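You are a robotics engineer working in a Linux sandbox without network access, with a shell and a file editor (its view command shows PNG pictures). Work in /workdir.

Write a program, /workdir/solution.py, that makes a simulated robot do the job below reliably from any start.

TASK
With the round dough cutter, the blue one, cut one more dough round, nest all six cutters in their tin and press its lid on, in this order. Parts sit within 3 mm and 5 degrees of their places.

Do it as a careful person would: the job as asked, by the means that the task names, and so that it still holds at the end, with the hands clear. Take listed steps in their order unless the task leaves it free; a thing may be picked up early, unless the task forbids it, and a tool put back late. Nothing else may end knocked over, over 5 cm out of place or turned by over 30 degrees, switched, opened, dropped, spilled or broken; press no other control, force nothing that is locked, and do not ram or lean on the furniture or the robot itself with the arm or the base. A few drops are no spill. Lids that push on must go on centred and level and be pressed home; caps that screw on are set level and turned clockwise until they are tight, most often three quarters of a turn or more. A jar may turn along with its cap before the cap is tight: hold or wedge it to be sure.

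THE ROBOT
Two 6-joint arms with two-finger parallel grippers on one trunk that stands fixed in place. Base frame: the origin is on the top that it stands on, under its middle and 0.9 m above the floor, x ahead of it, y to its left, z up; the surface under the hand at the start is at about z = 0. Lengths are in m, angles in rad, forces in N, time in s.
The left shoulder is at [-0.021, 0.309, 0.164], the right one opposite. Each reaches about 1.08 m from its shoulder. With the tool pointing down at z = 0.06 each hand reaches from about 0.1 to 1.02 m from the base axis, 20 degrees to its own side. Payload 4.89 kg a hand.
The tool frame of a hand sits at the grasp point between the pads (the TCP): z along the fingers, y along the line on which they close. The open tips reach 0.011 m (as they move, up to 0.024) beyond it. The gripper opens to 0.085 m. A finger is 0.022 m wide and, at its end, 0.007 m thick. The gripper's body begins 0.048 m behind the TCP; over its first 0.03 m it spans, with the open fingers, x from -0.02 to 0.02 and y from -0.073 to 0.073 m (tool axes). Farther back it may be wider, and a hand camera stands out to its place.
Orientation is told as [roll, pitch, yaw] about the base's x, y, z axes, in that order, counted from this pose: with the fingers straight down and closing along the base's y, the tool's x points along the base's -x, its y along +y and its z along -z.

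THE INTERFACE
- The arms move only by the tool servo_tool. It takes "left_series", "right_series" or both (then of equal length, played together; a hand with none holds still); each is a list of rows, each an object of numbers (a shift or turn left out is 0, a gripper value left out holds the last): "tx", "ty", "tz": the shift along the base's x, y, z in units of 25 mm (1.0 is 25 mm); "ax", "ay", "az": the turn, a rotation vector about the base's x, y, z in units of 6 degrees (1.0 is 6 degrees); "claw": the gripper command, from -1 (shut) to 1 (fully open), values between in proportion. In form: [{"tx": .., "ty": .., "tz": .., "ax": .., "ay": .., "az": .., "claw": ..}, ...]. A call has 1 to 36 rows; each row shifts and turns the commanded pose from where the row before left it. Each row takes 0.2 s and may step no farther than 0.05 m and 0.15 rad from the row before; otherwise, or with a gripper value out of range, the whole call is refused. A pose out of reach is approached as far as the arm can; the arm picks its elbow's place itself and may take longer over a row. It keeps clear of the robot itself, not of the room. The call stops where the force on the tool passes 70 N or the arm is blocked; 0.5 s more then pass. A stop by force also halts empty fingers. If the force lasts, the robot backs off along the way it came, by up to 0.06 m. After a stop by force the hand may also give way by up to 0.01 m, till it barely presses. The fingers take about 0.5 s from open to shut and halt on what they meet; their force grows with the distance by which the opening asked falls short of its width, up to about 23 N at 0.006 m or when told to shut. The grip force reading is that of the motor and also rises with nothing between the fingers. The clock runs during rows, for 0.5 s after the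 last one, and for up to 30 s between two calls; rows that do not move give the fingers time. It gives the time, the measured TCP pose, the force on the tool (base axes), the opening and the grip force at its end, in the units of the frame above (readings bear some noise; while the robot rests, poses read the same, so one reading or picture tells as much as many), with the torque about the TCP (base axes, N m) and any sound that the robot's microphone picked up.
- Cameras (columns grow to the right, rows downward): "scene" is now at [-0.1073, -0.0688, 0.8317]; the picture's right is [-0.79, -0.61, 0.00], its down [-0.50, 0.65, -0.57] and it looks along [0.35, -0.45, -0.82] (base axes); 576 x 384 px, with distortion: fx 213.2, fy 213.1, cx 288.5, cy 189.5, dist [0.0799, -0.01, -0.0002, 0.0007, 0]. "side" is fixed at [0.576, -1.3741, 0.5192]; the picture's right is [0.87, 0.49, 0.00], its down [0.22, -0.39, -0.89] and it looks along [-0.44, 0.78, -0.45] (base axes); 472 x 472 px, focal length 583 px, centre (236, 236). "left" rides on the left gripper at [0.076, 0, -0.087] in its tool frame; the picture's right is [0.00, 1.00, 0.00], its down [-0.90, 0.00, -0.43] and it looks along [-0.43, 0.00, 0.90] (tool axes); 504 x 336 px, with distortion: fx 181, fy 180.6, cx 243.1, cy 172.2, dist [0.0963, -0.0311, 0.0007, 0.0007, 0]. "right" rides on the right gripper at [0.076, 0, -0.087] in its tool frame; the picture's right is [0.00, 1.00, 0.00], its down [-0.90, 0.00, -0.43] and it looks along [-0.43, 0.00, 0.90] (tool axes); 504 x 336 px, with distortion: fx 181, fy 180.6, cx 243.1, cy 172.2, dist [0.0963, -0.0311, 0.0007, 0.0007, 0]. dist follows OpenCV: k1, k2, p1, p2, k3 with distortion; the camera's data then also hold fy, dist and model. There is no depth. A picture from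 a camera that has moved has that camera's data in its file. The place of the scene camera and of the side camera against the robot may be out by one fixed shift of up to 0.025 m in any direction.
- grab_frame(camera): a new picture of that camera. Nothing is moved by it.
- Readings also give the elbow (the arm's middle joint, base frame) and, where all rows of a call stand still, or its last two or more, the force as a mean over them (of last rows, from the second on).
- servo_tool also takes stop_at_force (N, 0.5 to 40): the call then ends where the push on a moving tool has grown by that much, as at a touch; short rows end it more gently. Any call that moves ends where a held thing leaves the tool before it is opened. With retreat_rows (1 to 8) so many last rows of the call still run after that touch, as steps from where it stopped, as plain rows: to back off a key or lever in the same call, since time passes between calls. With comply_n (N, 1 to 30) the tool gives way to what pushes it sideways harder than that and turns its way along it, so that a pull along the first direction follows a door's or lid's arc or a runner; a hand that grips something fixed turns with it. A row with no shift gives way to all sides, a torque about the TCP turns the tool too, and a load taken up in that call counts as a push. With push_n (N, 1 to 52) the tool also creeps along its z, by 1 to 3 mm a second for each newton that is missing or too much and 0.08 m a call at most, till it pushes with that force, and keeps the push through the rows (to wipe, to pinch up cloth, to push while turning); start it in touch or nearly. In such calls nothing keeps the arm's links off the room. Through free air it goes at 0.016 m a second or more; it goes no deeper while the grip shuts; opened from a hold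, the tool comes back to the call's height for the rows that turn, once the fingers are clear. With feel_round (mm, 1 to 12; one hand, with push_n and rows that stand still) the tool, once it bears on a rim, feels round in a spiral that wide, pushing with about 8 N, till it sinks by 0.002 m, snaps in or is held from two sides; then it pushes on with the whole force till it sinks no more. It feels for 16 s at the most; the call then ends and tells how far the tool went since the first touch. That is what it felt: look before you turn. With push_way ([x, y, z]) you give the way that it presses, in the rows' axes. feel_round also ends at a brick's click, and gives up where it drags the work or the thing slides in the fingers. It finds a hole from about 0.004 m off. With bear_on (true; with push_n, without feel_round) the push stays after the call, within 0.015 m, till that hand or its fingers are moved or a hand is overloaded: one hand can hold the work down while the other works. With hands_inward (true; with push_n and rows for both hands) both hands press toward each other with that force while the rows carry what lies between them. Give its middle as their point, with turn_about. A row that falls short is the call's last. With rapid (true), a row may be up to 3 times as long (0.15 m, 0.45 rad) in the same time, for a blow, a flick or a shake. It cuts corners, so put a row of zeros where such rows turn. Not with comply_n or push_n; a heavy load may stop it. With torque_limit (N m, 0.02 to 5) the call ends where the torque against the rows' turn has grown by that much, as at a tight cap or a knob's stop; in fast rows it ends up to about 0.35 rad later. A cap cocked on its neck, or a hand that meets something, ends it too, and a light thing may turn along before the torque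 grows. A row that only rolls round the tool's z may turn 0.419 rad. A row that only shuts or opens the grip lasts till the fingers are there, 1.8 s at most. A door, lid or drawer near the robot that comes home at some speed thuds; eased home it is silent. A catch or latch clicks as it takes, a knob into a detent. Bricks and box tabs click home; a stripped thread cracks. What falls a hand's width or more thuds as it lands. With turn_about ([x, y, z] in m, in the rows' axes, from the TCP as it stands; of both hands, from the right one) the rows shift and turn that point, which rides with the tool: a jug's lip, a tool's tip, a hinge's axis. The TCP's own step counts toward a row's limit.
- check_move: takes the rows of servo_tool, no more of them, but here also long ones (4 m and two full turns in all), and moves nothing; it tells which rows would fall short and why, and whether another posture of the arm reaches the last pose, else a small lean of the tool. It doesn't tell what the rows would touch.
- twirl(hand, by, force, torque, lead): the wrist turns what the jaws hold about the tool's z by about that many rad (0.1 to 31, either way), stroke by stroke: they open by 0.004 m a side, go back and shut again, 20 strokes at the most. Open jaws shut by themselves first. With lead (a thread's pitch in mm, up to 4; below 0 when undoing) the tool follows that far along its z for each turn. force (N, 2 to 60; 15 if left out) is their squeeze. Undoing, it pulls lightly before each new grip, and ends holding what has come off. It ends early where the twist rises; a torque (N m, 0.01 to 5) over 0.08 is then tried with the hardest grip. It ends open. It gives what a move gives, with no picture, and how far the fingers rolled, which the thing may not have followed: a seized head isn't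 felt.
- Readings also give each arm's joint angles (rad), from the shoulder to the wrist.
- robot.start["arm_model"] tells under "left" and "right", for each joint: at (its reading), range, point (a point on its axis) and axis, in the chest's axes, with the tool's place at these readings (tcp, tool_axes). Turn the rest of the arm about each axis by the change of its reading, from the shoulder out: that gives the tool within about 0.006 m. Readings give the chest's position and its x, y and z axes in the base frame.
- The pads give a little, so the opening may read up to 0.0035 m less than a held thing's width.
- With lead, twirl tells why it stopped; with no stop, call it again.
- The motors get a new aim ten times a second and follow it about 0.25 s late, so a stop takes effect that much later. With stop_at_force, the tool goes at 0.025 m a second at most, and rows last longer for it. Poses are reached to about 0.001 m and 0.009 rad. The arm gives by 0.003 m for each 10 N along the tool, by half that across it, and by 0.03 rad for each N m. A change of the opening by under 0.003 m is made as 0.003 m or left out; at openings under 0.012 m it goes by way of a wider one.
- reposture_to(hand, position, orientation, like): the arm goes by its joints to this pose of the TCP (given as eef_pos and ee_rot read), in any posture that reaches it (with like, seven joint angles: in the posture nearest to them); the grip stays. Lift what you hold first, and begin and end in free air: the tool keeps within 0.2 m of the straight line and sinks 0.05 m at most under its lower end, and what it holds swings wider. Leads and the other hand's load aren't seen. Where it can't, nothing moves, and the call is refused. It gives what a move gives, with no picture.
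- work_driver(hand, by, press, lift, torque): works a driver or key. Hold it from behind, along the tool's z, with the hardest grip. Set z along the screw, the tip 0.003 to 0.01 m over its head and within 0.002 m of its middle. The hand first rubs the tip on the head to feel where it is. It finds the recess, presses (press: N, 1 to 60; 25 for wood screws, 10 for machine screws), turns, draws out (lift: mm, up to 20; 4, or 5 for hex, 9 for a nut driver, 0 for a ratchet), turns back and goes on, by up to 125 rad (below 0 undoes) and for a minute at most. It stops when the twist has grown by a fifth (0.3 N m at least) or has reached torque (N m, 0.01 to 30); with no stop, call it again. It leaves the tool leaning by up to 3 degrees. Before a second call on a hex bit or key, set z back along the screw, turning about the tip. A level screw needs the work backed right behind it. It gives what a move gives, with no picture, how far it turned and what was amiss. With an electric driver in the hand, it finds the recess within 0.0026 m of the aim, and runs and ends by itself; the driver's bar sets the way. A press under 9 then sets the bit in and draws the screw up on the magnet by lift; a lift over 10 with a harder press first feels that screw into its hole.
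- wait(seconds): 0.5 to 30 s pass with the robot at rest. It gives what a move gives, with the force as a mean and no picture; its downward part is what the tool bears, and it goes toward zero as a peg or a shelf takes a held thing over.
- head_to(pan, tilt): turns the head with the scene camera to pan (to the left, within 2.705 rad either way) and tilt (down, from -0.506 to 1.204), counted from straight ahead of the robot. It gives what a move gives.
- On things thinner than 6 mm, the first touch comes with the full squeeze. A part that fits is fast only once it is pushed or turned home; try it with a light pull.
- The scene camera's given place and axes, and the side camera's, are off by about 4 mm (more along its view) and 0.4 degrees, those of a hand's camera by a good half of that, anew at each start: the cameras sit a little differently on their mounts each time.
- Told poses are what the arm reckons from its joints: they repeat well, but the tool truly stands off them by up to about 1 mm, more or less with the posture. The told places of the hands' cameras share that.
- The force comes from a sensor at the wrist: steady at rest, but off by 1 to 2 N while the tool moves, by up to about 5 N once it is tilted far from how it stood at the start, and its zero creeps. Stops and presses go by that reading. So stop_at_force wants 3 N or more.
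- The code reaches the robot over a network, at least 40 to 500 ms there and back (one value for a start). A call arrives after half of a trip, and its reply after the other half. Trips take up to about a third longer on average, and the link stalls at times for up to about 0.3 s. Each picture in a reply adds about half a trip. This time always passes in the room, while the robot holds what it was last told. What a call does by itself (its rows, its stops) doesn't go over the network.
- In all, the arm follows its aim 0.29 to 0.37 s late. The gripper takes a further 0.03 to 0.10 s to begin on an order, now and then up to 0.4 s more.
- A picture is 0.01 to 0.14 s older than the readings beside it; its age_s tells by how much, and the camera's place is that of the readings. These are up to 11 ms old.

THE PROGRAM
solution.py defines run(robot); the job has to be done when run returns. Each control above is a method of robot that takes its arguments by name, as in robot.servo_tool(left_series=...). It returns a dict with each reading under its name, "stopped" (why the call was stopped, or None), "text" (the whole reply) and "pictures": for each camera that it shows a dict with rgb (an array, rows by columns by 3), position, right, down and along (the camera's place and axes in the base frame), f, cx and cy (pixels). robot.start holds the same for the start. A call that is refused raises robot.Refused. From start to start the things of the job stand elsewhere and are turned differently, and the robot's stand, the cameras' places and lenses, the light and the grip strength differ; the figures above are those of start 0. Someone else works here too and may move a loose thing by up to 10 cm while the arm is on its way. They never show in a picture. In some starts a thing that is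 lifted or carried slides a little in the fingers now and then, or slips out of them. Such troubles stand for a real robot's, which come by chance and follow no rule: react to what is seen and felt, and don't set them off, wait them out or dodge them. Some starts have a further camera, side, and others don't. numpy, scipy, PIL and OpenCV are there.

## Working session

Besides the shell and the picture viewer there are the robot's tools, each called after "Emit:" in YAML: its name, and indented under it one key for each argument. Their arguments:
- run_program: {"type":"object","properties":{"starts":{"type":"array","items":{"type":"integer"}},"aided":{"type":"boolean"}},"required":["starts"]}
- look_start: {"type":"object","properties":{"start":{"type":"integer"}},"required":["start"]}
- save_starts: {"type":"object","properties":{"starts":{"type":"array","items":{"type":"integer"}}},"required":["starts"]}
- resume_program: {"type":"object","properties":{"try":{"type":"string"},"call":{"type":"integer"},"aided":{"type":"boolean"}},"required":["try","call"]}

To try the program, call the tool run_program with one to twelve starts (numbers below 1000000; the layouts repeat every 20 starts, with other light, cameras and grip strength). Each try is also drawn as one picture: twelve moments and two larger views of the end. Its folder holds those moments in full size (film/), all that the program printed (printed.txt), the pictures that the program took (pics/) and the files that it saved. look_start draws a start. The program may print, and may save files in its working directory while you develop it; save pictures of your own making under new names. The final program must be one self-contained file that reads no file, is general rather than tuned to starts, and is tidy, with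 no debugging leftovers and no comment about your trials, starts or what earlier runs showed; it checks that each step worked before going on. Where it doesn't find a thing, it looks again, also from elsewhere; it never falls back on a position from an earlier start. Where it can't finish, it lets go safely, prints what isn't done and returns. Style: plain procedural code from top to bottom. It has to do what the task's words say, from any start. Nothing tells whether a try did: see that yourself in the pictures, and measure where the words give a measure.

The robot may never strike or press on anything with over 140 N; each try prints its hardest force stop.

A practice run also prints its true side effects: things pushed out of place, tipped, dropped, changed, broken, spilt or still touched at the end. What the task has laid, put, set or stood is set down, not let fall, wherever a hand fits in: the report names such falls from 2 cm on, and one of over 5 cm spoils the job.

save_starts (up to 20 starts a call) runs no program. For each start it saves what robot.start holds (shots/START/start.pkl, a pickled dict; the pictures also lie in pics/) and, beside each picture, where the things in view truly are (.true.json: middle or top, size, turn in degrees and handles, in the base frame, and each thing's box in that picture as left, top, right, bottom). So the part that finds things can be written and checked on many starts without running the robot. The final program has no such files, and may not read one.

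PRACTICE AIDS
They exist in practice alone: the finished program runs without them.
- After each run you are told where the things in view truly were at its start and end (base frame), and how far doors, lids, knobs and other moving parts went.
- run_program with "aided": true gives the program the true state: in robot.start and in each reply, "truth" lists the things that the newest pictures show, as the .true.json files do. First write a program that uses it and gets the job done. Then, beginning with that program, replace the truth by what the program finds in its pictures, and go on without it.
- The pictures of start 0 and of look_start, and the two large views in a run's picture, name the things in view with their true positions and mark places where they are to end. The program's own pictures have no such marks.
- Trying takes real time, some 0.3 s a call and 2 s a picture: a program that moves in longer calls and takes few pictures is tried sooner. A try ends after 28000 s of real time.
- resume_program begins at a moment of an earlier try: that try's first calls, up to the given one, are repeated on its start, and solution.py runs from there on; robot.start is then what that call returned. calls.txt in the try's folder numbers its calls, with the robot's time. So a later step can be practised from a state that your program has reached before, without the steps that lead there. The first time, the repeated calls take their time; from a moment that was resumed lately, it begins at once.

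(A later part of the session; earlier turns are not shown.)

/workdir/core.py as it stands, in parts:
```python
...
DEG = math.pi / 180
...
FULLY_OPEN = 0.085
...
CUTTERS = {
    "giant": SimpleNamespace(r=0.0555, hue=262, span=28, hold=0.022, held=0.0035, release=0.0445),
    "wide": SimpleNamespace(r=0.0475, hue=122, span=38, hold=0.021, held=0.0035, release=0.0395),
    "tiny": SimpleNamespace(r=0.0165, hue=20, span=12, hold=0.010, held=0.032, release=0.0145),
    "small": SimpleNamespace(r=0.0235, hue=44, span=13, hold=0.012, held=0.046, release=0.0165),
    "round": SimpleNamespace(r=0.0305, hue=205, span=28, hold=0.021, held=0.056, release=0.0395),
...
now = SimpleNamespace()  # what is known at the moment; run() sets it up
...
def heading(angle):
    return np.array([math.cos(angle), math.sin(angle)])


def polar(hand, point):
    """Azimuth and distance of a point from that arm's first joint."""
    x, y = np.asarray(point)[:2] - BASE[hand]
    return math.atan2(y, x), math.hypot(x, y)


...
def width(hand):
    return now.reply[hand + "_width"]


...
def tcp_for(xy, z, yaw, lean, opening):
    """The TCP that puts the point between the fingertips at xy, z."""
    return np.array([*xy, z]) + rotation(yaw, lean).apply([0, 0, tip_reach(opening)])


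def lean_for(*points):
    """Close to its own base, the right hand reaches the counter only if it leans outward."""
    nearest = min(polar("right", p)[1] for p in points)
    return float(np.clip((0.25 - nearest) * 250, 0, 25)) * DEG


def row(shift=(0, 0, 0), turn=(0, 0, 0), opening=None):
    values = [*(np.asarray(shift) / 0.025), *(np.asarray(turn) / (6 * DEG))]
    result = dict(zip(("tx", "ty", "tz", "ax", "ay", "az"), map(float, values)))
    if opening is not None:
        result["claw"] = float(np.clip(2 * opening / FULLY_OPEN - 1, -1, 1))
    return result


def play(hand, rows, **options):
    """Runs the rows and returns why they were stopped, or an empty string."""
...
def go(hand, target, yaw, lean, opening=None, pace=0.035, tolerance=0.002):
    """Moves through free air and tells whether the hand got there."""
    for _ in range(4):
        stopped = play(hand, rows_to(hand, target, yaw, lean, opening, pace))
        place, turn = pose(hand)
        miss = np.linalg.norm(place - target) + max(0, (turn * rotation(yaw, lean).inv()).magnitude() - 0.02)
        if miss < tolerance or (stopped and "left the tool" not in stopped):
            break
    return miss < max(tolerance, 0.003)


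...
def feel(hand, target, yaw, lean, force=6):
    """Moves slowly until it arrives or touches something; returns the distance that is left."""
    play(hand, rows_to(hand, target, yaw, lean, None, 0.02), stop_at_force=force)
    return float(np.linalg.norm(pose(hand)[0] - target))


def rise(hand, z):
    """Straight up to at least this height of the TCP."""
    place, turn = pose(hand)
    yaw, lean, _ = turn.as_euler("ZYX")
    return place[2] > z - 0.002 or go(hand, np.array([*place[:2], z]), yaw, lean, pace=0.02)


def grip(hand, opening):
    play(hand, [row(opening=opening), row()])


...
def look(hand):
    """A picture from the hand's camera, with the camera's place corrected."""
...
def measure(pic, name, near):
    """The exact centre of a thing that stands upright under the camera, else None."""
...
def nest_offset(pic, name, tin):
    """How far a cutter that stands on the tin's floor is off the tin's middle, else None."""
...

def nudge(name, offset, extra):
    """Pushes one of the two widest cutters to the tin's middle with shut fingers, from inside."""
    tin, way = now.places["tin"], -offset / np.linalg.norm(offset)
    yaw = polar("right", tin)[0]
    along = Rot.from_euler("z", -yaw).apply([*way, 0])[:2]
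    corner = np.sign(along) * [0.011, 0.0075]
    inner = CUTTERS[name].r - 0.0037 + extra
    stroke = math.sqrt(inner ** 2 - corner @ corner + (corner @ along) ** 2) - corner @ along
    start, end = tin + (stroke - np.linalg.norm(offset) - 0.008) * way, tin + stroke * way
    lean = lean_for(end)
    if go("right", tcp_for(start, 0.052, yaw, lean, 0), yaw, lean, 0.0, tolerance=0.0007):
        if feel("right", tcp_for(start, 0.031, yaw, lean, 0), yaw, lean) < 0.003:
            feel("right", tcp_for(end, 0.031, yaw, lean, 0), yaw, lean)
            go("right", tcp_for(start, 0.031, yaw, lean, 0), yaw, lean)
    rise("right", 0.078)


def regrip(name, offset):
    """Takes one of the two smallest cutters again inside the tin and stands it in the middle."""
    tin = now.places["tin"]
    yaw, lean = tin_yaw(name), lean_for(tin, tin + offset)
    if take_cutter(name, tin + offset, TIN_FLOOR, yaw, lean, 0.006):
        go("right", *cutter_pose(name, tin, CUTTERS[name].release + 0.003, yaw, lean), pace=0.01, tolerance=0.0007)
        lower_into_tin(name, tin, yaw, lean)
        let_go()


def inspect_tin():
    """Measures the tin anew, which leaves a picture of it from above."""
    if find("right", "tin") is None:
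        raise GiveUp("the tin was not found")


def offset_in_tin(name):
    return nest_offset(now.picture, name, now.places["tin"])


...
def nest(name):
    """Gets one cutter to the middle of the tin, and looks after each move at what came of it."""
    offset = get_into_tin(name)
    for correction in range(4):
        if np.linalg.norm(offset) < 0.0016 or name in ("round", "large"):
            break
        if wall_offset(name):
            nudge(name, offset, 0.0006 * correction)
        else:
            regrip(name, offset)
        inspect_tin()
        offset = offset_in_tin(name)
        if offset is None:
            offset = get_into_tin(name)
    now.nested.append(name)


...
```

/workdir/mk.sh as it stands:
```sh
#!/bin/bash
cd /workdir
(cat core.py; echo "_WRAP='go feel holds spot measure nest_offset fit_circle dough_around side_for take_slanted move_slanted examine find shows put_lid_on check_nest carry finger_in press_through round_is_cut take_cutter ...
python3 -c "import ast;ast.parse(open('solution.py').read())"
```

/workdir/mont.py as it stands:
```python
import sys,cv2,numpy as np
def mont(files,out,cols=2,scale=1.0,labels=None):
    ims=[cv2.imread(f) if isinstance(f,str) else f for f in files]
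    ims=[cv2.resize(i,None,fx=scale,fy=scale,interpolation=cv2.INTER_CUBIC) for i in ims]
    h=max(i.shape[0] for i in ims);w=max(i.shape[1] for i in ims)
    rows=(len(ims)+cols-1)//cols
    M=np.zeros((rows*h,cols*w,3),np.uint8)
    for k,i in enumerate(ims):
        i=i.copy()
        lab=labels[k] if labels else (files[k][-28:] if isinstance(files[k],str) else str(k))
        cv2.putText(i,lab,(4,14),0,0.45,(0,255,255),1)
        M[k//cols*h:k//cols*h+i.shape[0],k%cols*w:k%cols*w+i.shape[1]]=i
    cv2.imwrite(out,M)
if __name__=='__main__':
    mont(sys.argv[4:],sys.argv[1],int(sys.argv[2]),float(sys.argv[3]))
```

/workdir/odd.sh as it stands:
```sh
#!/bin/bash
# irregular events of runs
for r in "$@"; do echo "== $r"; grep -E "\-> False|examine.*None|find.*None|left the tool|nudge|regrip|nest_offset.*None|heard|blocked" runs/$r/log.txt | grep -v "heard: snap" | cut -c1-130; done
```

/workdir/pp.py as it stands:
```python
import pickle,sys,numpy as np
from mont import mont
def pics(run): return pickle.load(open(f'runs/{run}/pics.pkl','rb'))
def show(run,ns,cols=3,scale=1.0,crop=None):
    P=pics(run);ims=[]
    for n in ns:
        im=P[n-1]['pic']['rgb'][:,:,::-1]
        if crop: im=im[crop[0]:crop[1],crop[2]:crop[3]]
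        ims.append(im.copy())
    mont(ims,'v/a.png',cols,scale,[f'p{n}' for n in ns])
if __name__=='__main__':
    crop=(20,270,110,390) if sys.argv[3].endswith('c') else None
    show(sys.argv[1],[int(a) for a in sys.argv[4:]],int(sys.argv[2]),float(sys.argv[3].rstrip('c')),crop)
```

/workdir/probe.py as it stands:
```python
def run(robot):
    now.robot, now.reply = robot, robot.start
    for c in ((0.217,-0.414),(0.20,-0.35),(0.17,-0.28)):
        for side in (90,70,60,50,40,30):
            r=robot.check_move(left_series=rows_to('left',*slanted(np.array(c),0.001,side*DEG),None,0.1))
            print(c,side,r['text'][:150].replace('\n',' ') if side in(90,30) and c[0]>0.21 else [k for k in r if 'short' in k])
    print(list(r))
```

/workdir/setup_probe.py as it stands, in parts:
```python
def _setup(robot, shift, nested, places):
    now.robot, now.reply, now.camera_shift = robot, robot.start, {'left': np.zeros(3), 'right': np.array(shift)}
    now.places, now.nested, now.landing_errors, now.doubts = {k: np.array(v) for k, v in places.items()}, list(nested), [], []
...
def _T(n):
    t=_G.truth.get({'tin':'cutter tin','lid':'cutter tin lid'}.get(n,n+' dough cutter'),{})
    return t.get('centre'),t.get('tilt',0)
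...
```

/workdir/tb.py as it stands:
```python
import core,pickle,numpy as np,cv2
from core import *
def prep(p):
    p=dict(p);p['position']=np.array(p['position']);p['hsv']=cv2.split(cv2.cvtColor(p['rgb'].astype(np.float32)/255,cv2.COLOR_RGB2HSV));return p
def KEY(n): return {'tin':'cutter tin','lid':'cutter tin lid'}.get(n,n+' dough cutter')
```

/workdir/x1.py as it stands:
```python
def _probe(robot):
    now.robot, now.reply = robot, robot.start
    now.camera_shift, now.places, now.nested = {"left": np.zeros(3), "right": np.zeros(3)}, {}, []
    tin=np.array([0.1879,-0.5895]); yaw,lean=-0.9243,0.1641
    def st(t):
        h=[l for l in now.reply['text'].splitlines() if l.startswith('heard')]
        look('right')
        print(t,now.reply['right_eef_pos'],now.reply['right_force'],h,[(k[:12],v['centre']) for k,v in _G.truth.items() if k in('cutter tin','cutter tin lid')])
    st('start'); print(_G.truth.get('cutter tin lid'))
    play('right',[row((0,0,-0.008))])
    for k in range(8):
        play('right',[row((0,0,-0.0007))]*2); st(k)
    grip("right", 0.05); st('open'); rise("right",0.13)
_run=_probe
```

```bash
cd /workdir && grep -n -i "inside\|inner\|spread" lib*.py probe.py t?.py vis.py x1.py | head; cat > nu.py <<'EOF'
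# nudge outcomes: overshoot along the way (measured) 
import re,glob,numpy as np,sys
for f in sorted(glob.glob('runs/02[1-9]*/log.txt')):
    L=open(f).read().split('\n')
    for i,l in enumerate(L):
        m=re.search(r'nudge (\w+) \[(.*?), (.*?)\] (\S+)',l)
        if not m: continue
        o=np.array([float(m[2]),float(m[3])])*1e3
        for l2 in L[i+1:]:
            m2=re.search(r'nest_offset %s \[.*?\] -> \[(.*?), (.*?)\]'%m[1],l2)
            if m2:
                n=np.array([float(m2[1]),float(m2[2])])*1e3; w=-o/np.linalg.norm(o)
                print(f[5:17],m[1],o.round(1),'extra',float(m[4])*1e3,'->',n.round(1),'over %.1f'%(n@w-float(m[4])*1e3)); break
EOF
python3 nu.py; grep -n "c10[0-9] \|c11[0-2] " runs/026_start118/log.txt | grep -v fit_circle | cut -c1-140
```

```text
vis.py:66:def band_mean(plan, inner, outer):
vis.py:69:    kernel = ramp(r, inner - GRID / 2, inner + GRID / 2) * ramp(r, outer + GRID / 2, outer - GRID / 2)
021_start102 giant [-2.1 -0.4] extra 0.0 -> [0.6 0.2] over 0.6
021_start104 giant [-0.  -2.1] extra 0.0 -> [ 0.  -2.2] over -2.2
021_start104 giant [ 0.  -2.2] extra 0.5 -> [-0.1 -1.8] over -2.3
021_start104 giant [-0.1 -1.8] extra 1.0 -> [ 0.1 -1.1] over -2.1
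022_start107 giant [ 1.4 -2.3] extra 0.0 -> [ 0.9 -1.9] over -2.1
022_start107 giant [ 0.9 -1.9] extra 0.5 -> [ 0.7 -1. ] over -1.7
022_start109 giant [ 1.6 -0.5] extra 0.0 -> [ 0.6 -0.3] over -0.7
022_start109 wide [ 1.8 -1.3] extra 0.0 -> [ 1.7 -1.2] over -2.1
022_start109 wide [ 1.7 -1.2] extra 0.5 -> [ 1.4 -1. ] over -2.2
022_start109 wide [ 1.4 -1. ] extra 1.0 -> [ 1.3 -0.9] over -2.6
026_start115 wide [-0.4 -1.6] extra 0.0 -> [-0.2 -0.6] over -0.6
026_start116 wide [3.3 0.6] extra 0.0 -> [-1.5 -0. ] over 1.5
026_start118 wide [-1.5 -1.4] extra 0.0 -> [1.4 1.7] over 2.2
026_start118 wide [1.4 1.7] extra 0.6 -> [-2.5 -2.8] over 3.2
026_start118 wide [-2.5 -2.8] extra 1.2 -> [1.6 1.9] over 1.3
026_start118 wide [1.6 1.9] extra 1.8 -> [-3.4 -4.2] over 3.6
026_start119 giant [1.7 0.2] extra 0.0 -> [0.1 0.1] over -0.1
026_start119 wide [1.3 1.2] extra 0.0 -> [1.6 1.2] over -2.0
026_start119 wide [1.6 1.2] extra 0.6 -> [-1.3 -2. ] over 1.6
026_start119 wide [-1.3 -2. ] extra 1.2 -> [-0.9 -1.4] over -2.9
026_start119 wide [-0.9 -1.4] extra 1.8 -> [2.7 4.4] over 3.4
026_start122 wide [ 2.  -0.3] extra 0.0 -> [1.1 0. ] over -1.1
026_start135 giant [ 1.4 -1. ] extra 0.0 -> [ 1.5 -1. ] over -1.8
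026_start135 giant [ 1.5 -1. ] extra 0.6 -> [ 1.1 -0.8] over -2.0
229:[167 c101 p24] spot tin [0.1875, -0.6753] 0.1300 -> ([0.1875, -0.6753],0.9639) 
237:[167 c101 p24] measure tin [0.1875, -0.6753] -> [0.1877, -0.6753] err [-0.3, -0.3]
245:[167 c102 p25] measure tin [0.1877, -0.6753] -> [0.1877, -0.6753] err [-0.3, -0.3]
246:[167 c102 p25] examine right tin [0.1875, -0.6753] -> [0.1877, -0.6753] 
247:[167 c102 p25] find right tin -> [0.1877, -0.6753] 
249:[167 c102 p25] nest_offset wide [0.1877, -0.6753] -> [-0.0015, -0.0014] err [-0.5, -0.4]
250:[176 c107 p25] feel right [0.2041, -0.6598, 0.0552] -1.1071 0.0000 -> 0.0007 F [-0.3, -0.2, -0.1] z 0.0554
251:[177 c108 p25] feel right [0.2113, -0.6529, 0.0552] -1.1071 0.0000 -> 0.0004 F [-0.5, -0.1, 0.0] z 0.055
252:[179 c110 p25] nudge wide [-0.0015, -0.0014] 0.0000 -> None 
253:[183 c112 p26] spot tin [0.1877, -0.6753] 0.1300 -> ([0.1877, -0.6753],0.9725) 
261:[183 c112 p26] measure tin [0.1877, -0.6753] -> [0.1878, -0.6754] err [-0.2, -0.4]
```

```bash
cd /workdir && grep -n "camera_shift\|calibrate" runs/026_start118/log.txt | head -3; python3 - <<'EOF'
from pp import pics
P=pics('026_start118'); print(P[-1]['shift'])
EOF
cat > probe.py <<'EOF'
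exec_src=None
EOF
cat setup_probe.py > probe.py; cat >> probe.py <<'EOF'
def _spread(name, start, end, yaw, lean=0.0):
    inner = CUTTERS[name].r - 0.006
    held = min(FULLY_OPEN, 2 * (math.sqrt(inner ** 2 - 0.011 ** 2) - 0.007))
    narrow = held - 0.016
    go('right', tcp_for(start, 0.052, yaw, lean, narrow), yaw, lean, narrow, tolerance=0.0007)
    d = feel('right', tcp_for(start, 0.026, yaw, lean, held), yaw, lean)
    grip('right', FULLY_OPEN)
    w, F, gf = width('right'), now.reply['right_force'], now.reply['right_gripper_force']
    go('right', tcp_for(end, 0.026, yaw, lean, held), yaw, lean, tolerance=0.0007)
    grip('right', narrow)
    rise('right', 0.078)
    return 'held %.4f w %.4f F %s gf %s' % (held, w, F, gf)
def _probe(robot):
    import pickle
    _setup(robot, SHIFT, ['giant'], dict(tin=(0.1877,-0.6753)))
    inspect_tin()
    az = polar('right', now.places['tin'])[0]
    for k, (want, dy) in enumerate([((0,0),-90),((0.003,0),-90),((0,0),-90),((0,0.003),0),((0,0),0),((-0.002,-0.002),-45),((0,0),-90),((0.002,-0.002),-45),((0,0),0)]):
        o = offset_in_tin('wide'); tin = now.places['tin']
        s = _spread('wide', tin + o, tin + want, az + dy * DEG)
        inspect_tin()
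        print(k, 'from', (o*1e3).round(1), 'want', np.array(want)*1e3, 'got', (offset_in_tin('wide')*1e3).round(1), 'giant', (offset_in_tin('giant')*1e3).round(1), _T('wide')[0], s)
_run=_probe
EOF
python3 - <<'EOF'
from pp import pics
P=pics('026_start118'); s=open('probe.py').read().replace('SHIFT',str(P[-1]['shift'].round(5).tolist())); open('probe.py','w').write(s)
EOF
./mk.sh probe.py
```

```text
118:[114 c61 p13] calibrate_camera -> None 
[1.24409103e-04 1.57902667e-03 3.67870494e-05]
```

Emit:
resume_program:
  try: "runs/026_start118"
  call: 102
  aided: true

```text
start 118: the program ran to its end; ended at 320 s after 109 calls; force stops 0; side effects: none; picture: runs/027_start118/film.png
truly, at the start (base frame, m): round dough cutter middle [0.216, -0.239, 0.018], turned 2.0 degrees; dough sheet middle [0.389, -0.266, 0.004]; cutter tin middle [0.188, -0.675, 0.022], turned -90.0 degrees; giant dough cutter middle [0.001, -0.66, 0.017], turned -75.0 degrees; wide dough cutter middle [0.162, -0.815, 0.017], turned -90.0 degrees; large dough cutter middle [0.275, -0.886, 0.017], turned -32.0 degrees; small dough cutter middle [0.256, -0.769, 0.017], turned -63.0 degrees; tiny dough cutter middle [0.337, -0.642, 0.017], turned 127.0 degrees; cutter tin lid middle [0.022, -0.93, 0.019], turned -102.0 degrees; serving plate middle [0.45, -0.83, 0.01], turned -90.0 degrees; mug middle [0.51, -0.985, 0.048], turned -150.0 degrees; kitchen scale middle [0.32, -1.07, 0.009], turned -90.0 degrees; kitchen scale tare button middle [0.234, -1.125, 0.019], slid to -0.0 (shut 0.0, open 0.002); measuring jug middle [0.64, -0.815, 0.073], turned -120.0 degrees; kettle switch middle [0.606, -1.032, 0.038], turned to -0.0 degrees (shut 0.0, open 14.0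); sponge middle [0.515, -1.12, 0.016]
truly, at the end (base frame, m): round dough cutter middle [0.329, -0.501, 0.018], turned -9.0 degrees; dough sheet middle [0.389, -0.265, 0.005]; cutter tin middle [0.175, -0.687, 0.022], turned -90.0 degrees; giant dough cutter middle [0.173, -0.688, 0.021], turned -32.0 degrees; wide dough cutter middle [0.176, -0.688, 0.021], turned -74.0 degrees; large dough cutter middle [0.275, -0.886, 0.017], turned -32.0 degrees; small dough cutter middle [0.256, -0.769, 0.017], turned -63.0 degrees; tiny dough cutter middle [0.337, -0.642, 0.017], turned 127.0 degrees; cutter tin lid middle [0.022, -0.93, 0.019], turned -102.0 degrees; rolling pin middle [0.43, 0.19, 0.028], turned 2.0 degrees; serving plate middle [0.45, -0.83, 0.01], turned -90.0 degrees; dough round middle [0.284, -0.363, 0.005]; dough scrap middle [0.253, -0.345, 0.004]; kitchen scale middle [0.32, -1.07, 0.009], turned -90.0 degrees; dough round middle [0.274, -0.303, 0.006]
truly, parts that move: kitchen scale tare button slides from 0 (shut) to 2 (open) mm: -0 at the start, -0 to -0 on the way, -0 at the end; kettle switch turns from 0 (shut) to 14 (open) degrees: -0 at the start, -0 to -0 on the way, -0 at the end
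0 from [-1.5 -1.5] want [0. 0.] got [-2.3  2.1] giant [-0.6 -0.3] [0.186, -0.673, 0.021] held 0.0660 w 0.0868 F [-0.5, -0.2, 0.8] gf 0.0
1 from [-2.3  2.1] want [3. 0.] got [ 3.7 -4.1] giant [ 1.9 -1. ] [0.203, -0.701, 0.021] held 0.0660 w 0.0864 F [-0.7, 0.7, 2.3] gf 0.0
2 from [ 3.7 -4.1] want [0. 0.] got [-0.7  0.1] giant [ 1.8 -1.1] [0.199, -0.697, 0.021] held 0.0660 w 0.0868 F [-0.3, 0.0, 0.7] gf 0.1
3 from [-0.7  0.1] want [0. 3.] got [1.2 2.1] giant [ 1.8 -1. ] [0.201, -0.695, 0.021] held 0.0660 w 0.0872 F [0.1, -0.2, 0.9] gf 0.2
4 from [1.2 2.1] want [0. 0.] got [6.7 0.1] giant [3.2 0. ] [0.208, -0.697, 0.021] held 0.0660 w 0.0872 F [-0.3, -0.3, 0.5] gf 0.2
5 from [6.7 0.1] want [-2. -2.] got [-6.3 -1.6] giant [-3.2 -0.8] [0.169, -0.689, 0.021] held 0.0660 w 0.0872 F [0.5, 0.1, 3.4] gf 0.1
6 from [-6.3 -1.6] want [0. 0.] got [-1.6  2.2] giant [-3.1 -0.5] [0.173, -0.685, 0.021] held 0.0660 w 0.0868 F [-0.5, -0.1, 0.8] gf 0.1
7 from [-1.6  2.2] want [ 2. -2.] got [ 0.2 -2.2] giant [-1.9 -1.3] [0.175, -0.689, 0.021] held 0.0660 w 0.0876 F [-0.5, 0.0, -0.4] gf 0.0
8 from [ 0.2 -2.2] want [0. 0.] got [ 1.2 -1.1] giant [-1.7 -1.2] [0.176, -0.688, 0.021] held 0.0660 w 0.0880 F [-0.5, -0.4, 0.0] gf 0.1
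```

```bash
cd /workdir && python3 - <<'EOF'
s=open('probe.py').read()
i=s.index('def _probe(robot):')
s=s[:i]+'''def _probe(robot):
    _setup(robot, [0.00012,0.00158,0.00004], ['giant'], dict(tin=(0.1877,-0.6753)))
    inspect_tin()
    tin = now.places['tin']; yaw = polar('right', tin)[0] - 90 * DEG
    go('right', tcp_for(tin, 0.052, yaw, 0, 0.05), yaw, 0, 0.05, tolerance=0.0007)
    feel('right', tcp_for(tin, 0.026, yaw, 0, 0.066), yaw, 0)
    for o in (0.056, 0.060, 0.064, 0.068, 0.072, 0.076, 0.080, 0.085, 0.05):
        grip('right', o); look('right')
        print(o, width('right'), now.reply['right_force'], now.reply['right_gripper_force'], _T('wide'), _T('tin')[0])
_run=_probe
'''
open('probe.py','w').write(s)
EOF
./mk.sh probe.py
```

```text
(no output)
```

Emit:
resume_program:
  try: "runs/026_start118"
  call: 102
  aided: true

```text
start 118: the program ran to its end; ended at 190 s after 23 calls; force stops 0; side effects: ct wide is still touched; picture: runs/028_start118/film.png
truly, at the start (base frame, m): round dough cutter middle [0.216, -0.239, 0.018], turned 2.0 degrees; dough sheet middle [0.389, -0.266, 0.004]; cutter tin middle [0.188, -0.675, 0.022], turned -90.0 degrees; giant dough cutter middle [0.001, -0.66, 0.017], turned -75.0 degrees; wide dough cutter middle [0.162, -0.815, 0.017], turned -90.0 degrees; large dough cutter middle [0.275, -0.886, 0.017], turned -32.0 degrees; small dough cutter middle [0.256, -0.769, 0.017], turned -63.0 degrees; tiny dough cutter middle [0.337, -0.642, 0.017], turned 127.0 degrees; cutter tin lid middle [0.022, -0.93, 0.019], turned -102.0 degrees; serving plate middle [0.45, -0.83, 0.01], turned -90.0 degrees; mug middle [0.51, -0.985, 0.048], turned -150.0 degrees; kitchen scale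 middle [0.32, -1.07, 0.009], turned -90.0 degrees; kitchen scale tare button middle [0.234, -1.125, 0.019], slid to -0.0 (shut 0.0, open 0.002); measuring jug middle [0.64, -0.815, 0.073], turned -120.0 degrees; kettle switch middle [0.606, -1.032, 0.038], turned to -0.0 degrees (shut 0.0, open 14.0); sponge middle [0.515, -1.12, 0.016]
truly, at the end (base frame, m): dough sheet middle [0.389, -0.265, 0.005]; cutter tin middle [0.183, -0.666, 0.021], turned -90.0 degrees; giant dough cutter middle [0.181, -0.663, 0.021], turned -34.0 degrees; wide dough cutter middle [0.179, -0.66, 0.021], turned -79.0 degrees; large dough cutter middle [0.275, -0.886, 0.017], turned -32.0 degrees; small dough cutter middle [0.256, -0.769, 0.017], turned -63.0 degrees; tiny dough cutter middle [0.337, -0.642, 0.017], turned 127.0 degrees; cutter tin lid middle [0.022, -0.93, 0.019], turned -102.0 degrees; rolling pin middle [0.43, 0.19, 0.028], turned 2.0 degrees; serving plate middle [0.45, -0.83, 0.01], turned -90.0 degrees; dough round middle [0.284, -0.363, 0.005]; dough scrap middle [0.253, -0.345, 0.004]; dough round middle [0.274, -0.303, 0.006]; kitchen scale middle [0.32, -1.07, 0.009], turned -90.0 degrees; artificial mandarin plant middle [0.569, -0.517, 0.119], turned -40.0 degrees; mug middle [0.51, -0.985, 0.048], turned -150.0 degrees
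truly, parts that move: kitchen scale tare button slides from 0 (shut) to 2 (open) mm: -0 at the start, -0 to -0 on the way, -0 at the end; kettle switch turns from 0 (shut) to 14 (open) degrees: -0 at the start, -0 to -0 on the way, -0 at the end
0.056 0.056 [0.0, 0.0, 0.4] 0.1 ([0.187, -0.676, 0.021], 0) [0.188, -0.675, 0.022]
0.06 0.0592 [-0.2, 0.1, 0.5] 0.0 ([0.186, -0.676, 0.021], 0) [0.188, -0.675, 0.022]
0.064 0.064 [-0.3, 0.0, 0.2] 0.1 ([0.187, -0.676, 0.022], 1) [0.188, -0.675, 0.022]
0.068 0.0688 [-0.1, -0.1, 0.3] 0.1 ([0.187, -0.675, 0.023], 1) [0.188, -0.675, 0.022]
0.072 0.0676 [-0.2, -0.1, -0.1] 0.1 ([0.187, -0.675, 0.023], 0) [0.188, -0.675, 0.022]
0.076 0.0784 [0.0, -0.2, 1.0] 0.1 ([0.187, -0.675, 0.021], 0) [0.188, -0.675, 0.022]
0.08 0.082 [-0.1, 0.2, 1.8] 0.0 ([0.186, -0.672, 0.021], 0) [0.188, -0.675, 0.022]
0.085 0.0868 [-0.1, -1.0, 1.7] 0.0 ([0.186, -0.673, 0.021], 0) [0.188, -0.675, 0.022]
0.05 0.054 [3.4, -4.1, 12.6] 5.6 ([0.179, -0.66, 0.021], 0) [0.183, -0.666, 0.021]
```

```bash
cd /workdir && python3 - <<'EOF'
from pp import *
show('028_start118',[3,4,5,6,8,10],3,1.7,(100,300,110,390))
EOF
```

```text
(no output)
```

View /workdir/v/a.png

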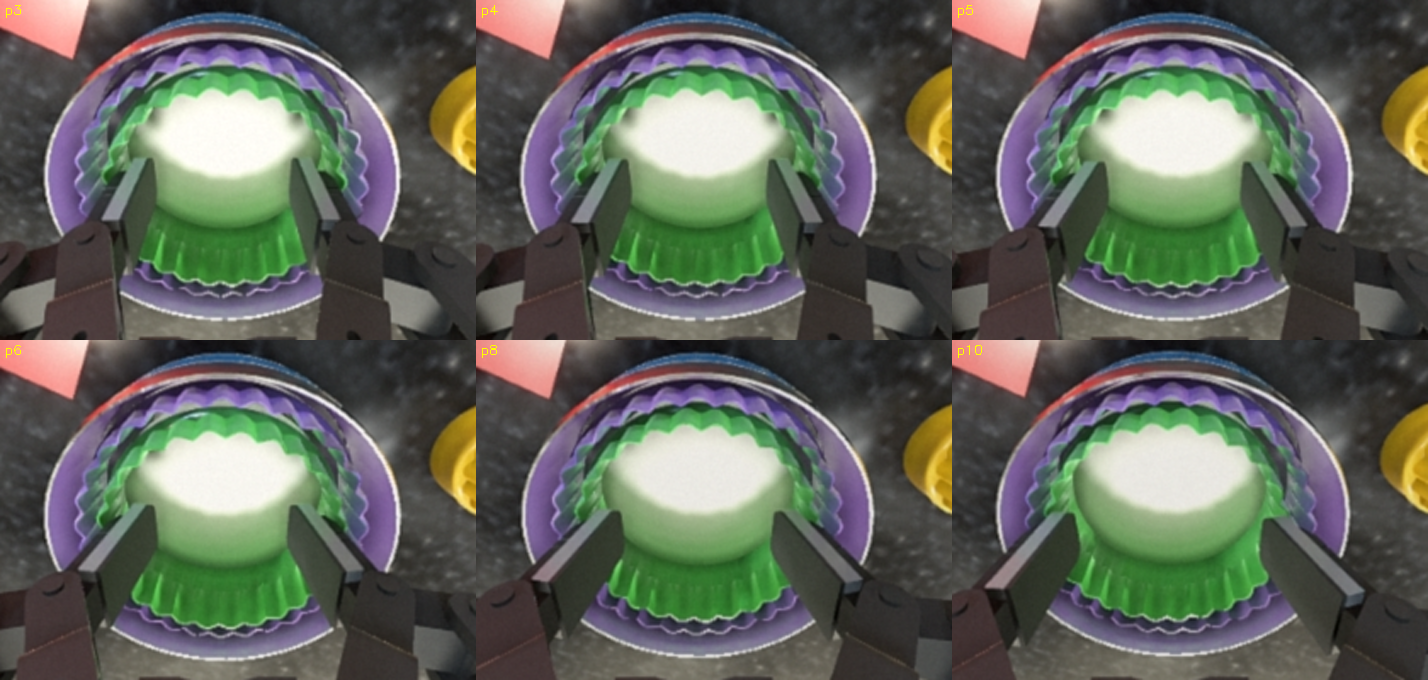

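```bash
cd /workdir && cp setup_probe.py probe.py && cat >> probe.py <<'EOF'
def _spread(name, start, aim, yaw, lean=0.0):
    wide = 2 * CUTTERS[name].r - 0.029
    narrow = wide - 0.018
    go('right', tcp_for(aim, 0.052, yaw, lean, narrow), yaw, lean, narrow, tolerance=0.0007)
    feel('right', tcp_for(aim, 0.027, yaw, lean, wide), yaw, lean)
    play('right', [row(opening=o) for o in np.linspace(narrow, wide, 5)[1:]] + [row()] * 2)
    w = width('right')
    grip('right', narrow)
    rise('right', 0.078)
    return 'w %.4f' % w
def _probe(robot):
    _setup(robot, [0.00012,0.00158,0.00004], ['giant'], dict(tin=(0.1877,-0.6753)))
    inspect_tin()
    az = polar('right', now.places['tin'])[0]
    for k, want in enumerate([(0,0),(0.003,0),(0,0),(0,0.003),(0,0),(-0.002,-0.002),(0,0),(0.002,-0.002),(0,0),(-0.003,0.001),(0,0),(0.001,-0.003),(0,0)]):
        o = offset_in_tin('wide'); tin = now.places['tin']
        d = o - want
        yaw = az - (az - math.atan2(d[1], d[0]) + 90 * DEG) % math.pi
        s = _spread('wide', tin + o, tin + want, yaw)
        inspect_tin()
        print(k, 'yaw %d' % ((yaw - az) / DEG), 'from', (o*1e3).round(1), 'want', np.array(want)*1e3, 'got', (offset_in_tin('wide')*1e3).round(1), 'giant', (offset_in_tin('giant')*1e3).round(1), _T('wide')[0], s)
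_run=_probe
EOF
./mk.sh probe.py
```

```text
(no output)
```

Emit:
resume_program:
  try: "runs/026_start118"
  call: 102
  aided: true

```text
start 118: the program ran to its end; ended at 334 s after 119 calls; force stops 0; side effects: none; picture: runs/029_start118/film.png
truly, at the start (base frame, m): round dough cutter middle [0.216, -0.239, 0.018], turned 2.0 degrees; dough sheet middle [0.389, -0.266, 0.004]; cutter tin middle [0.188, -0.675, 0.022], turned -90.0 degrees; giant dough cutter middle [0.001, -0.66, 0.017], turned -75.0 degrees; wide dough cutter middle [0.162, -0.815, 0.017], turned -90.0 degrees; large dough cutter middle [0.275, -0.886, 0.017], turned -32.0 degrees; small dough cutter middle [0.256, -0.769, 0.017], turned -63.0 degrees; tiny dough cutter middle [0.337, -0.642, 0.017], turned 127.0 degrees; cutter tin lid middle [0.022, -0.93, 0.019], turned -102.0 degrees; serving plate middle [0.45, -0.83, 0.01], turned -90.0 degrees; mug middle [0.51, -0.985, 0.048], turned -150.0 degrees; kitchen scale middle [0.32, -1.07, 0.009], turned -90.0 degrees; kitchen scale tare button middle [0.234, -1.125, 0.019], slid to -0.0 (shut 0.0, open 0.002); measuring jug middle [0.64, -0.815, 0.073], turned -120.0 degrees; kettle switch middle [0.606, -1.032, 0.038], turned to -0.0 degrees (shut 0.0, open 14.0); sponge middle [0.515, -1.12, 0.016]
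truly, at the end (base frame, m): round dough cutter middle [0.329, -0.501, 0.018], turned -9.0 degrees; dough sheet middle [0.389, -0.265, 0.005]; cutter tin middle [0.188, -0.675, 0.022], turned -90.0 degrees; giant dough cutter middle [0.188, -0.675, 0.021], turned -34.0 degrees; wide dough cutter middle [0.187, -0.675, 0.021], turned -80.0 degrees; large dough cutter middle [0.275, -0.886, 0.017], turned -32.0 degrees; small dough cutter middle [0.256, -0.769, 0.017], turned -63.0 degrees; tiny dough cutter middle [0.337, -0.642, 0.017], turned 127.0 degrees; cutter tin lid middle [0.022, -0.93, 0.019], turned -102.0 degrees; rolling pin middle [0.43, 0.19, 0.028], turned 2.0 degrees; serving plate middle [0.45, -0.83, 0.01], turned -90.0 degrees; dough round middle [0.284, -0.363, 0.005]; dough scrap middle [0.253, -0.345, 0.004]; kitchen scale middle [0.32, -1.07, 0.009], turned -90.0 degrees; dough round middle [0.274, -0.303, 0.006]
truly, parts that move: kitchen scale tare button slides from 0 (shut) to 2 (open) mm: -0 at the start, -0 to -0 on the way, -0 at the end; kettle switch turns from 0 (shut) to 14 (open) degrees: -0 at the start, -0 to -0 on the way, -0 at the end
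0 yaw -161 from [-1.5 -1.5] want [0. 0.] got [-0.4  0.3] giant [-0.3  0.3] [0.188, -0.675, 0.021] w 0.0660
1 yaw -31 from [-0.4  0.3] want [3. 0.] got [ 2.9 -0.9] giant [-0.2  0.2] [0.191, -0.676, 0.021] w 0.0660
2 yaw -43 from [ 2.9 -0.9] want [0. 0.] got [ 0.3 -0.5] giant [-0.3  0.2] [0.188, -0.676, 0.021] w 0.0660
3 yaw -111 from [ 0.3 -0.5] want [0. 3.] got [-1.1  3.2] giant [-0.3  0.3] [0.187, -0.672, 0.021] w 0.0660
4 yaw -97 from [-1.1  3.2] want [0. 0.] got [-0.8 -0.5] giant [-0.4  0.2] [0.187, -0.676, 0.021] w 0.0668
5 yaw -156 from [-0.8 -0.5] want [-2. -2.] got [-2.4 -2. ] giant [-0.4  0.2] [0.186, -0.677, 0.021] w 0.0660
6 yaw -166 from [-2.4 -2. ] want [0. 0.] got [-1.3 -0.1] giant [-0.4  0.2] [0.187, -0.675, 0.021] w 0.0664
7 yaw -56 from [-1.3 -0.1] want [ 2. -2.] got [ 1.6 -2.9] giant [-0.2  0. ] [0.189, -0.678, 0.021] w 0.0664
8 yaw -86 from [ 1.6 -2.9] want [0. 0.] got [-0.3 -0.3] giant [-0.4  0.1] [0.188, -0.675, 0.021] w 0.0660
9 yaw -52 from [-0.3 -0.3] want [-3.  1.] got [-3.9  0.1] giant [-0.5  0.2] [0.184, -0.675, 0.021] w 0.0664
10 yaw -28 from [-3.9  0.1] want [0. 0.] got [-0.6 -0.7] giant [-0.4  0.1] [0.187, -0.676, 0.021] w 0.0660
11 yaw -81 from [-0.6 -0.7] want [ 1. -3.] got [ 0.7 -3.2] giant [-0.4  0.1] [0.189, -0.678, 0.021] w 0.0668
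12 yaw -104 from [ 0.7 -3.2] want [0. 0.] got [-0.6 -0.1] giant [-0.4  0.1] [0.187, -0.675, 0.021] w 0.0664
```

```bash
cd /workdir && cat > fin.py <<'EOF'
# true offsets (mm) of each cutter at the last nest picture, and measured ones
import sys,glob,os
from tb import *
from pp import pics
N=list(CUTTERS)
for f in sorted(glob.glob('runs/%s*/pics.pkl'%sys.argv[1])):
    run=os.path.basename(os.path.dirname(f)); T={};best=None
    for k,p in enumerate(pics(run),1):
        T.update({t['name']:t for t in p['truth'] or []})
        if 'cutter tin' not in T or not all(KEY(n) in T for n in N): continue
        c=np.array(T['cutter tin']['centre'][:2])
        if all(np.linalg.norm(np.array(T[KEY(n)]['centre'])-[*c,0.021])<0.012 for n in N) and np.linalg.norm(np.array(p['pic']['position'][:2])-c)<0.012:
            pic=prep(p['pic']); pic['position']=pic['position']+Rot.from_euler('xyz',p['last']['right_ee_rot']).apply(p['shift'])
            now.nested=N; t=measure(pic,'tin',c)
            m={n:nest_offset(pic,n,t) for n in N}
            print(run,' '.join('%s %.1f/%s'%(n[0],np.linalg.norm(np.array(T[KEY(n)]['centre'][:2])-c)*1e3,'-' if m[n] is None else '%.1f'%(np.linalg.norm(m[n])*1e3)) for n in N)); break
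EOF
python3 fin.py '02[1-6]'
```

```text
021_start100 g 0.0/0.7 w 1.4/1.2 t 0.0/1.0 s 1.4/1.4 r 1.0/1.4 l 1.0/1.4
021_start102 g 1.0/0.6 w 0.0/0.4 t 1.0/0.8 s 0.0/0.8 r 0.0/0.5 l 2.0/2.0
021_start104 g 2.0/1.2 w 2.0/1.3 t 1.0/0.9 s 1.4/1.1 r 1.4/1.1 l 2.8/2.0
022_start101 g 1.4/1.1 w 1.4/1.0 t 1.0/0.6 s 1.4/0.3 r 1.0/0.4 l 0.0/0.5
022_start105 g 1.0/0.3 w 1.0/1.0 t 1.0/0.8 s 1.0/1.3 r 2.2/2.0 l 1.4/0.8
022_start106 g 1.4/0.7 w 1.4/1.0 t 1.0/0.7 s 1.4/0.6 r 1.0/0.5 l 1.0/1.0
022_start107 g 1.0/1.1 w 1.4/1.6 t 0.0/0.9 s 1.0/1.3 r 1.0/1.3 l 1.0/0.9
022_start108 g 1.0/0.7 w 1.0/0.4 t 1.0/1.1 s 0.0/0.8 r 1.4/1.5 l 1.0/1.0
022_start109 g 1.0/0.7 w 1.4/1.7 t 1.0/1.0 s 1.0/0.9 r 1.0/1.0 l 1.4/1.2
022_start110 g 1.0/0.5 w 1.4/1.6 t 1.0/1.1 s 1.0/0.9 r 1.0/1.0 l 0.0/0.2
022_start111 g 1.0/0.8 w 2.0/1.6 t 1.0/0.9 s 1.0/0.8 r 1.0/0.7 l 0.0/0.5
024_start112 g 0.0/0.1 w 1.4/1.4 t 1.0/0.8 s 0.0/0.7 r 0.0/0.3 l 1.0/0.1
024_start25 g 1.4/1.3 w 1.0/0.9 t 1.0/1.0 s 1.0/0.7 r 1.0/0.8 l 1.0/1.0
025_start103 g 1.0/0.7 w 1.0/1.5 t 1.4/0.4 s 0.0/0.6 r 2.2/1.4 l 0.0/0.9
025_start113 g 0.0/0.5 w 0.0/0.4 t 1.0/0.5 s 1.4/1.0 r 2.0/2.1 l 0.0/0.4
026_start114 g 0.0/0.3 w 1.0/1.1 t 1.0/0.7 s 1.0/0.4 r 0.0/0.1 l 0.0/0.5
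026_start115 g 0.0/0.6 w 0.0/0.3 t 1.4/0.8 s 1.0/0.3 r 1.0/0.9 l 1.0/1.0
026_start116 g 0.0/0.6 w 1.0/1.5 t 1.4/0.3 s 1.0/0.7 r 1.0/0.8 l 1.4/1.5
026_start117 g 1.0/0.6 w 0.0/0.2 t 1.4/0.9 s 1.0/1.1 r 0.0/0.2 l 1.4/0.4
026_start118 g 1.4/0.7 w 2.2/2.8 t 1.4/- s 3.2/4.0 r 5.4/5.8 l 3.2/3.4
026_start119 g 2.2/1.9 w 3.6/3.4 t 1.0/0.8 s 1.4/0.7 r 1.0/0.5 l 1.0/0.8
026_start122 g 1.4/0.4 w 1.0/1.0 t 2.0/1.1 s 1.4/0.6 r 1.4/0.4 l 1.0/0.5
026_start135 g 1.4/1.3 w 1.4/0.9 t 1.0/0.7 s 1.0/0.2 r 1.0/0.5 l 1.0/0.3
```

```bash
cd /workdir && cat ed.py && python3 - <<'EOF'
s=open('core.py').read()
i=s.index('def nudge('); j=s.index('def regrip(')
s=s[:i]+'''def spread(name, offset):
    """Centres one of the two widest cutters along one line by opening the fingers gently inside it."""
    tin, wide = now.places["tin"], 2 * CUTTERS[name].r - 0.029
    yaws = [polar("right", tin)[0] + degrees * DEG for degrees in (-45, 45)]
    yaw, lean = min(yaws, key=lambda yaw: abs(offset @ heading(yaw))), 1.4 * lean_for(tin)
    if go("right", tcp_for(tin, 0.052, yaw, lean, wide - 0.018), yaw, lean, wide - 0.018, tolerance=0.0007):
        if feel("right", tcp_for(tin, 0.027, yaw, lean, wide), yaw, lean) < 0.003:
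            play("right", [row(opening=wide - left) for left in (0.0135, 0.009, 0.0045, 0, 0, 0)])
            grip("right", wide - 0.018)
    rise("right", 0.078)


'''+s[j:]
s=s.replace("nudge(name, offset, 0.0006 * correction)","spread(name, offset)").replace("for correction in range(4):","for _ in range(4):")
open('core.py','w').write(s)
m=open('mk.sh').read().replace(' nudge ',' spread '); open('mk.sh','w').write(m)
m=open('odd.sh').read().replace('nudge','spread'); open('odd.sh','w').write(m)
EOF
grep -E "nest (giant|wide|tiny|small|round|large)|nest_offset (giant|wide)" runs/026_start135/log.txt | cut -c1-100; python3 -c "
from pp import pics
print(pics('026_start135')[-1]['shift'].round(5).tolist())"
```

```text
class Ed:
    def __init__(s,f='core.py'): s.f=f;s.s=open(f).read()
    def rep(s,a,b):
        assert s.s.count(a)==1,(s.s.count(a),a)
        s.s=s.s.replace(a,b)
    def between(s,a,b,new):
        i=s.s.index(a);j=s.s.index(b,i);s.s=s.s[:i]+new+s.s[j:]
    def save(s): open(s.f,'w').write(s.s)
[172 c89 p22] nest_offset giant [0.1922, -0.5829] -> [0.0014, -0.001] err [0.4, 0.0]
[182 c97 p24] nest_offset giant [0.1921, -0.5826] -> [0.0015, -0.001] err [0.5, -0.0]
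[192 c105 p26] nest_offset giant [0.1921, -0.5827] -> [0.0011, -0.0008] err [0.1, 0.2]
[192 c105 p26] nest giant -> None 
[226 c126 p31] nest_offset wide [0.1935, -0.5843] -> [0.001, -0.0001] err [0.0, -0.1]
[226 c126 p31] nest wide -> None 
[268 c154 p38] nest tiny -> None 
[302 c175 p43] nest small -> None 
[327 c193 p48] nest round -> None 
[358 c214 p53] nest large -> None 
[358 c214 p53] nest_offset giant [0.1934, -0.5842] -> [0.0011, -0.0008] err [0.1, 0.2]
[358 c214 p53] nest_offset wide [0.1934, -0.5842] -> [0.0007, -0.0006] err [-0.3, 0.4]
[-0.00078, 0.00108, -0.00022]
```

```bash
cd /workdir && cp setup_probe.py probe.py && cat >> probe.py <<'EOF'
def _probe(robot):
    _setup(robot, [-0.00078, 0.00108, -0.00022], ['giant'], dict(tin=(0.1922,-0.5829)))
    inspect_tin()
    name = 'wide' if offset_in_tin('wide') is not None else 'giant'
    for want in [(0.003,0),(0,0.003),(-0.002,-0.002),(0.002,-0.002),(-0.003,0.001)]:
        now.places['tin'] = now.places['tin'] + want
        az = polar('right', now.places['tin'])[0]
        spread(name, heading(az + 45 * DEG)); spread(name, heading(az - 45 * DEG))
        inspect_tin()
        s = [(offset_in_tin(name)*1e3).round(1).tolist()]
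        for k in range(3):
            o = offset_in_tin(name)
            if np.linalg.norm(o) < 0.0012: break
            spread(name, o); inspect_tin(); s.append((offset_in_tin(name)*1e3).round(1).tolist())
        print(name, np.array(want)*1e3, s, _T(name), _T('tin')[0])
_run=_probe
EOF
./mk.sh probe.py
```

```text
(no output)
```

Emit:
resume_program:
  try: "runs/026_start135"
  call: 89
  aided: true

```text
start 135: the program ran to its end; ended at 456 s after 169 calls; force stops 0; side effects: none; picture: runs/030_start135/film.png
truly, at the start (base frame, m): round dough cutter middle [0.281, -0.374, 0.018], turned -163.0 degrees; dough sheet middle [0.389, -0.166, 0.004]; cutter tin middle [0.192, -0.582, 0.022], turned -87.0 degrees; giant dough cutter middle [0.004, -0.654, 0.017], turned -160.0 degrees; wide dough cutter middle [0.167, -0.718, 0.017], turned -97.0 degrees; large dough cutter middle [0.289, -0.777, 0.017], turned 88.0 degrees; small dough cutter middle [0.306, -0.595, 0.017], turned -5.0 degrees; tiny dough cutter middle [0.365, -0.578, 0.017], turned -169.0 degrees; cutter tin lid middle [0.045, -0.893, 0.019], turned 133.0 degrees; kitchen scale tare button middle [0.234, -1.025, 0.019], slid to -0.0 (shut 0.0, open 0.002); kitchen scale middle [0.32, -0.97, 0.009], turned -90.0 degrees; silicone baking mat middle [0.45, -0.15, 0.0], its own corners [[0.199, 0.2, 0.0], [0.198, -0.5, 0.0], [0.701, -0.5, 0.0], [0.702, 0.2, 0.0]], 99% lying open; mug middle [0.51, -0.885, 0.048], turned -150.0 degrees; oil dish middle [0.79, 0.14, 0.023], turned -90.0 degrees; serving plate middle [0.45, -0.73, 0.01], turned -90.0 degrees; sponge middle [0.515, -1.02, 0.016]
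truly, at the end (base frame, m): round dough cutter middle [0.343, -0.452, 0.018], turned 168.0 degrees; dough sheet middle [0.389, -0.166, 0.005]; cutter tin middle [0.195, -0.584, 0.022], turned -87.0 degrees; giant dough cutter middle [0.195, -0.583, 0.021], turned -110.0 degrees; wide dough cutter middle [0.167, -0.718, 0.017], turned -97.0 degrees; large dough cutter middle [0.289, -0.777, 0.017], turned 88.0 degrees; small dough cutter middle [0.306, -0.595, 0.017], turned -5.0 degrees; tiny dough cutter middle [0.365, -0.578, 0.017], turned -169.0 degrees; cutter tin lid middle [0.045, -0.893, 0.019], turned 133.0 degrees; serving plate middle [0.45, -0.73, 0.01], turned -90.0 degrees; rolling pin middle [0.43, 0.29, 0.028], turned 2.0 degrees; kitchen scale middle [0.32, -0.97, 0.009], turned -90.0 degrees; dough round middle [0.284, -0.264, 0.005]; silicone baking mat middle [0.45, -0.15, 0.0], its own corners [[0.199, 0.2, 0.0], [0.199, -0.5, 0.0], [0.701, -0.5, 0.0], [0.702, 0.2, 0.0]], 99% lying open; dough scrap middle [0.252, -0.245, 0.004]; mug middle [0.51, -0.885, 0.048], turned -150.0 degrees
truly, parts that move: kitchen scale tare button slides from 0 (shut) to 2 (open) mm: -0 at the start, -0 to -0 on the way, -0 at the end
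giant [3. 0.] [[3.0, -0.0], [0.1, -1.6], [1.6, -0.9], [1.3, -2.7]] ([0.195, -0.585, 0.021], 0) [0.194, -0.582, 0.022]
giant [0. 3.] [[2.7, 1.2], [0.7, -0.3]] ([0.195, -0.583, 0.021], 0) [0.194, -0.582, 0.022]
giant [-2. -2.] [[0.0, -2.8], [2.1, -0.3], [0.6, -1.6], [2.0, -0.7]] ([0.196, -0.583, 0.021], 0) [0.194, -0.582, 0.022]
giant [ 2. -2.] [[2.5, -1.6], [0.4, -2.8], [2.1, -0.5], [1.2, -1.9]] ([0.196, -0.585, 0.021], 0) [0.195, -0.583, 0.022]
giant [-3.  1.] [[0.5, 0.7]] ([0.195, -0.583, 0.021], 0) [0.195, -0.584, 0.022]
```

Emit:
resume_program:
  try: "runs/026_start135"
  call: 126
  aided: true

```text
start 135: the program ran to its end; ended at 533 s after 181 calls; force stops 0; side effects: none; picture: runs/031_start135/film.png
truly, at the start (base frame, m): round dough cutter middle [0.281, -0.374, 0.018], turned -163.0 degrees; dough sheet middle [0.389, -0.166, 0.004]; cutter tin middle [0.192, -0.582, 0.022], turned -87.0 degrees; giant dough cutter middle [0.004, -0.654, 0.017], turned -160.0 degrees; wide dough cutter middle [0.167, -0.718, 0.017], turned -97.0 degrees; large dough cutter middle [0.289, -0.777, 0.017], turned 88.0 degrees; small dough cutter middle [0.306, -0.595, 0.017], turned -5.0 degrees; tiny dough cutter middle [0.365, -0.578, 0.017], turned -169.0 degrees; cutter tin lid middle [0.045, -0.893, 0.019], turned 133.0 degrees; kitchen scale tare button middle [0.234, -1.025, 0.019], slid to -0.0 (shut 0.0, open 0.002); kitchen scale middle [0.32, -0.97, 0.009], turned -90.0 degrees; silicone baking mat middle [0.45, -0.15, 0.0], its own corners [[0.199, 0.2, 0.0], [0.198, -0.5, 0.0], [0.701, -0.5, 0.0], [0.702, 0.2, 0.0]], 99% lying open; mug middle [0.51, -0.885, 0.048], turned -150.0 degrees; oil dish middle [0.79,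 0.14, 0.023], turned -90.0 degrees; serving plate middle [0.45, -0.73, 0.01], turned -90.0 degrees; sponge middle [0.515, -1.02, 0.016]
truly, at the end (base frame, m): round dough cutter middle [0.343, -0.452, 0.018], turned 168.0 degrees; dough sheet middle [0.389, -0.166, 0.005]; cutter tin middle [0.193, -0.583, 0.022], turned -87.0 degrees; giant dough cutter middle [0.194, -0.584, 0.021], turned -110.0 degrees; wide dough cutter middle [0.193, -0.584, 0.021], turned -79.0 degrees; large dough cutter middle [0.289, -0.777, 0.017], turned 88.0 degrees; small dough cutter middle [0.306, -0.595, 0.017], turned -5.0 degrees; tiny dough cutter middle [0.365, -0.578, 0.017], turned -169.0 degrees; cutter tin lid middle [0.045, -0.893, 0.019], turned 133.0 degrees; serving plate middle [0.45, -0.73, 0.01], turned -90.0 degrees; rolling pin middle [0.43, 0.29, 0.028], turned 2.0 degrees; kitchen scale middle [0.32, -0.97, 0.009], turned -90.0 degrees; dough round middle [0.284, -0.264, 0.005]; silicone baking mat middle [0.45, -0.15, 0.0], its own corners [[0.199, 0.2, 0.0], [0.199, -0.5, 0.0], [0.701, -0.5, 0.0], [0.702, 0.2, 0.0]], 99% lying open; dough scrap middle [0.252, -0.245, 0.004]; mug middle [0.51, -0.885, 0.048], turned -150.0 degrees
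truly, parts that move: kitchen scale tare button slides from 0 (shut) to 2 (open) mm: -0 at the start, -0 to -0 on the way, -0 at the end
wide [3. 0.] [[4.5, -0.5], [-0.2, -1.7], [2.4, 0.2], [1.1, -1.1]] ([0.194, -0.584, 0.021], 0) [0.193, -0.583, 0.022]
wide [0. 3.] [[2.6, 2.5], [4.2, -1.1], [0.1, -2.5], [1.4, -1.2]] ([0.194, -0.584, 0.021], 0) [0.193, -0.583, 0.022]
wide [-2. -2.] [[0.1, -3.5], [2.0, -0.2], [-0.2, -1.2], [1.9, -0.1]] ([0.195, -0.583, 0.021], 0) [0.193, -0.583, 0.022]
wide [ 2. -2.] [[3.9, -2.5], [0.7, -3.4], [2.5, -0.9], [1.7, -2.7]] ([0.195, -0.586, 0.021], 0) [0.193, -0.583, 0.022]
wide [-3.  1.] [[-0.3, -0.3]] ([0.193, -0.584, 0.021], 0) [0.193, -0.583, 0.022]
```

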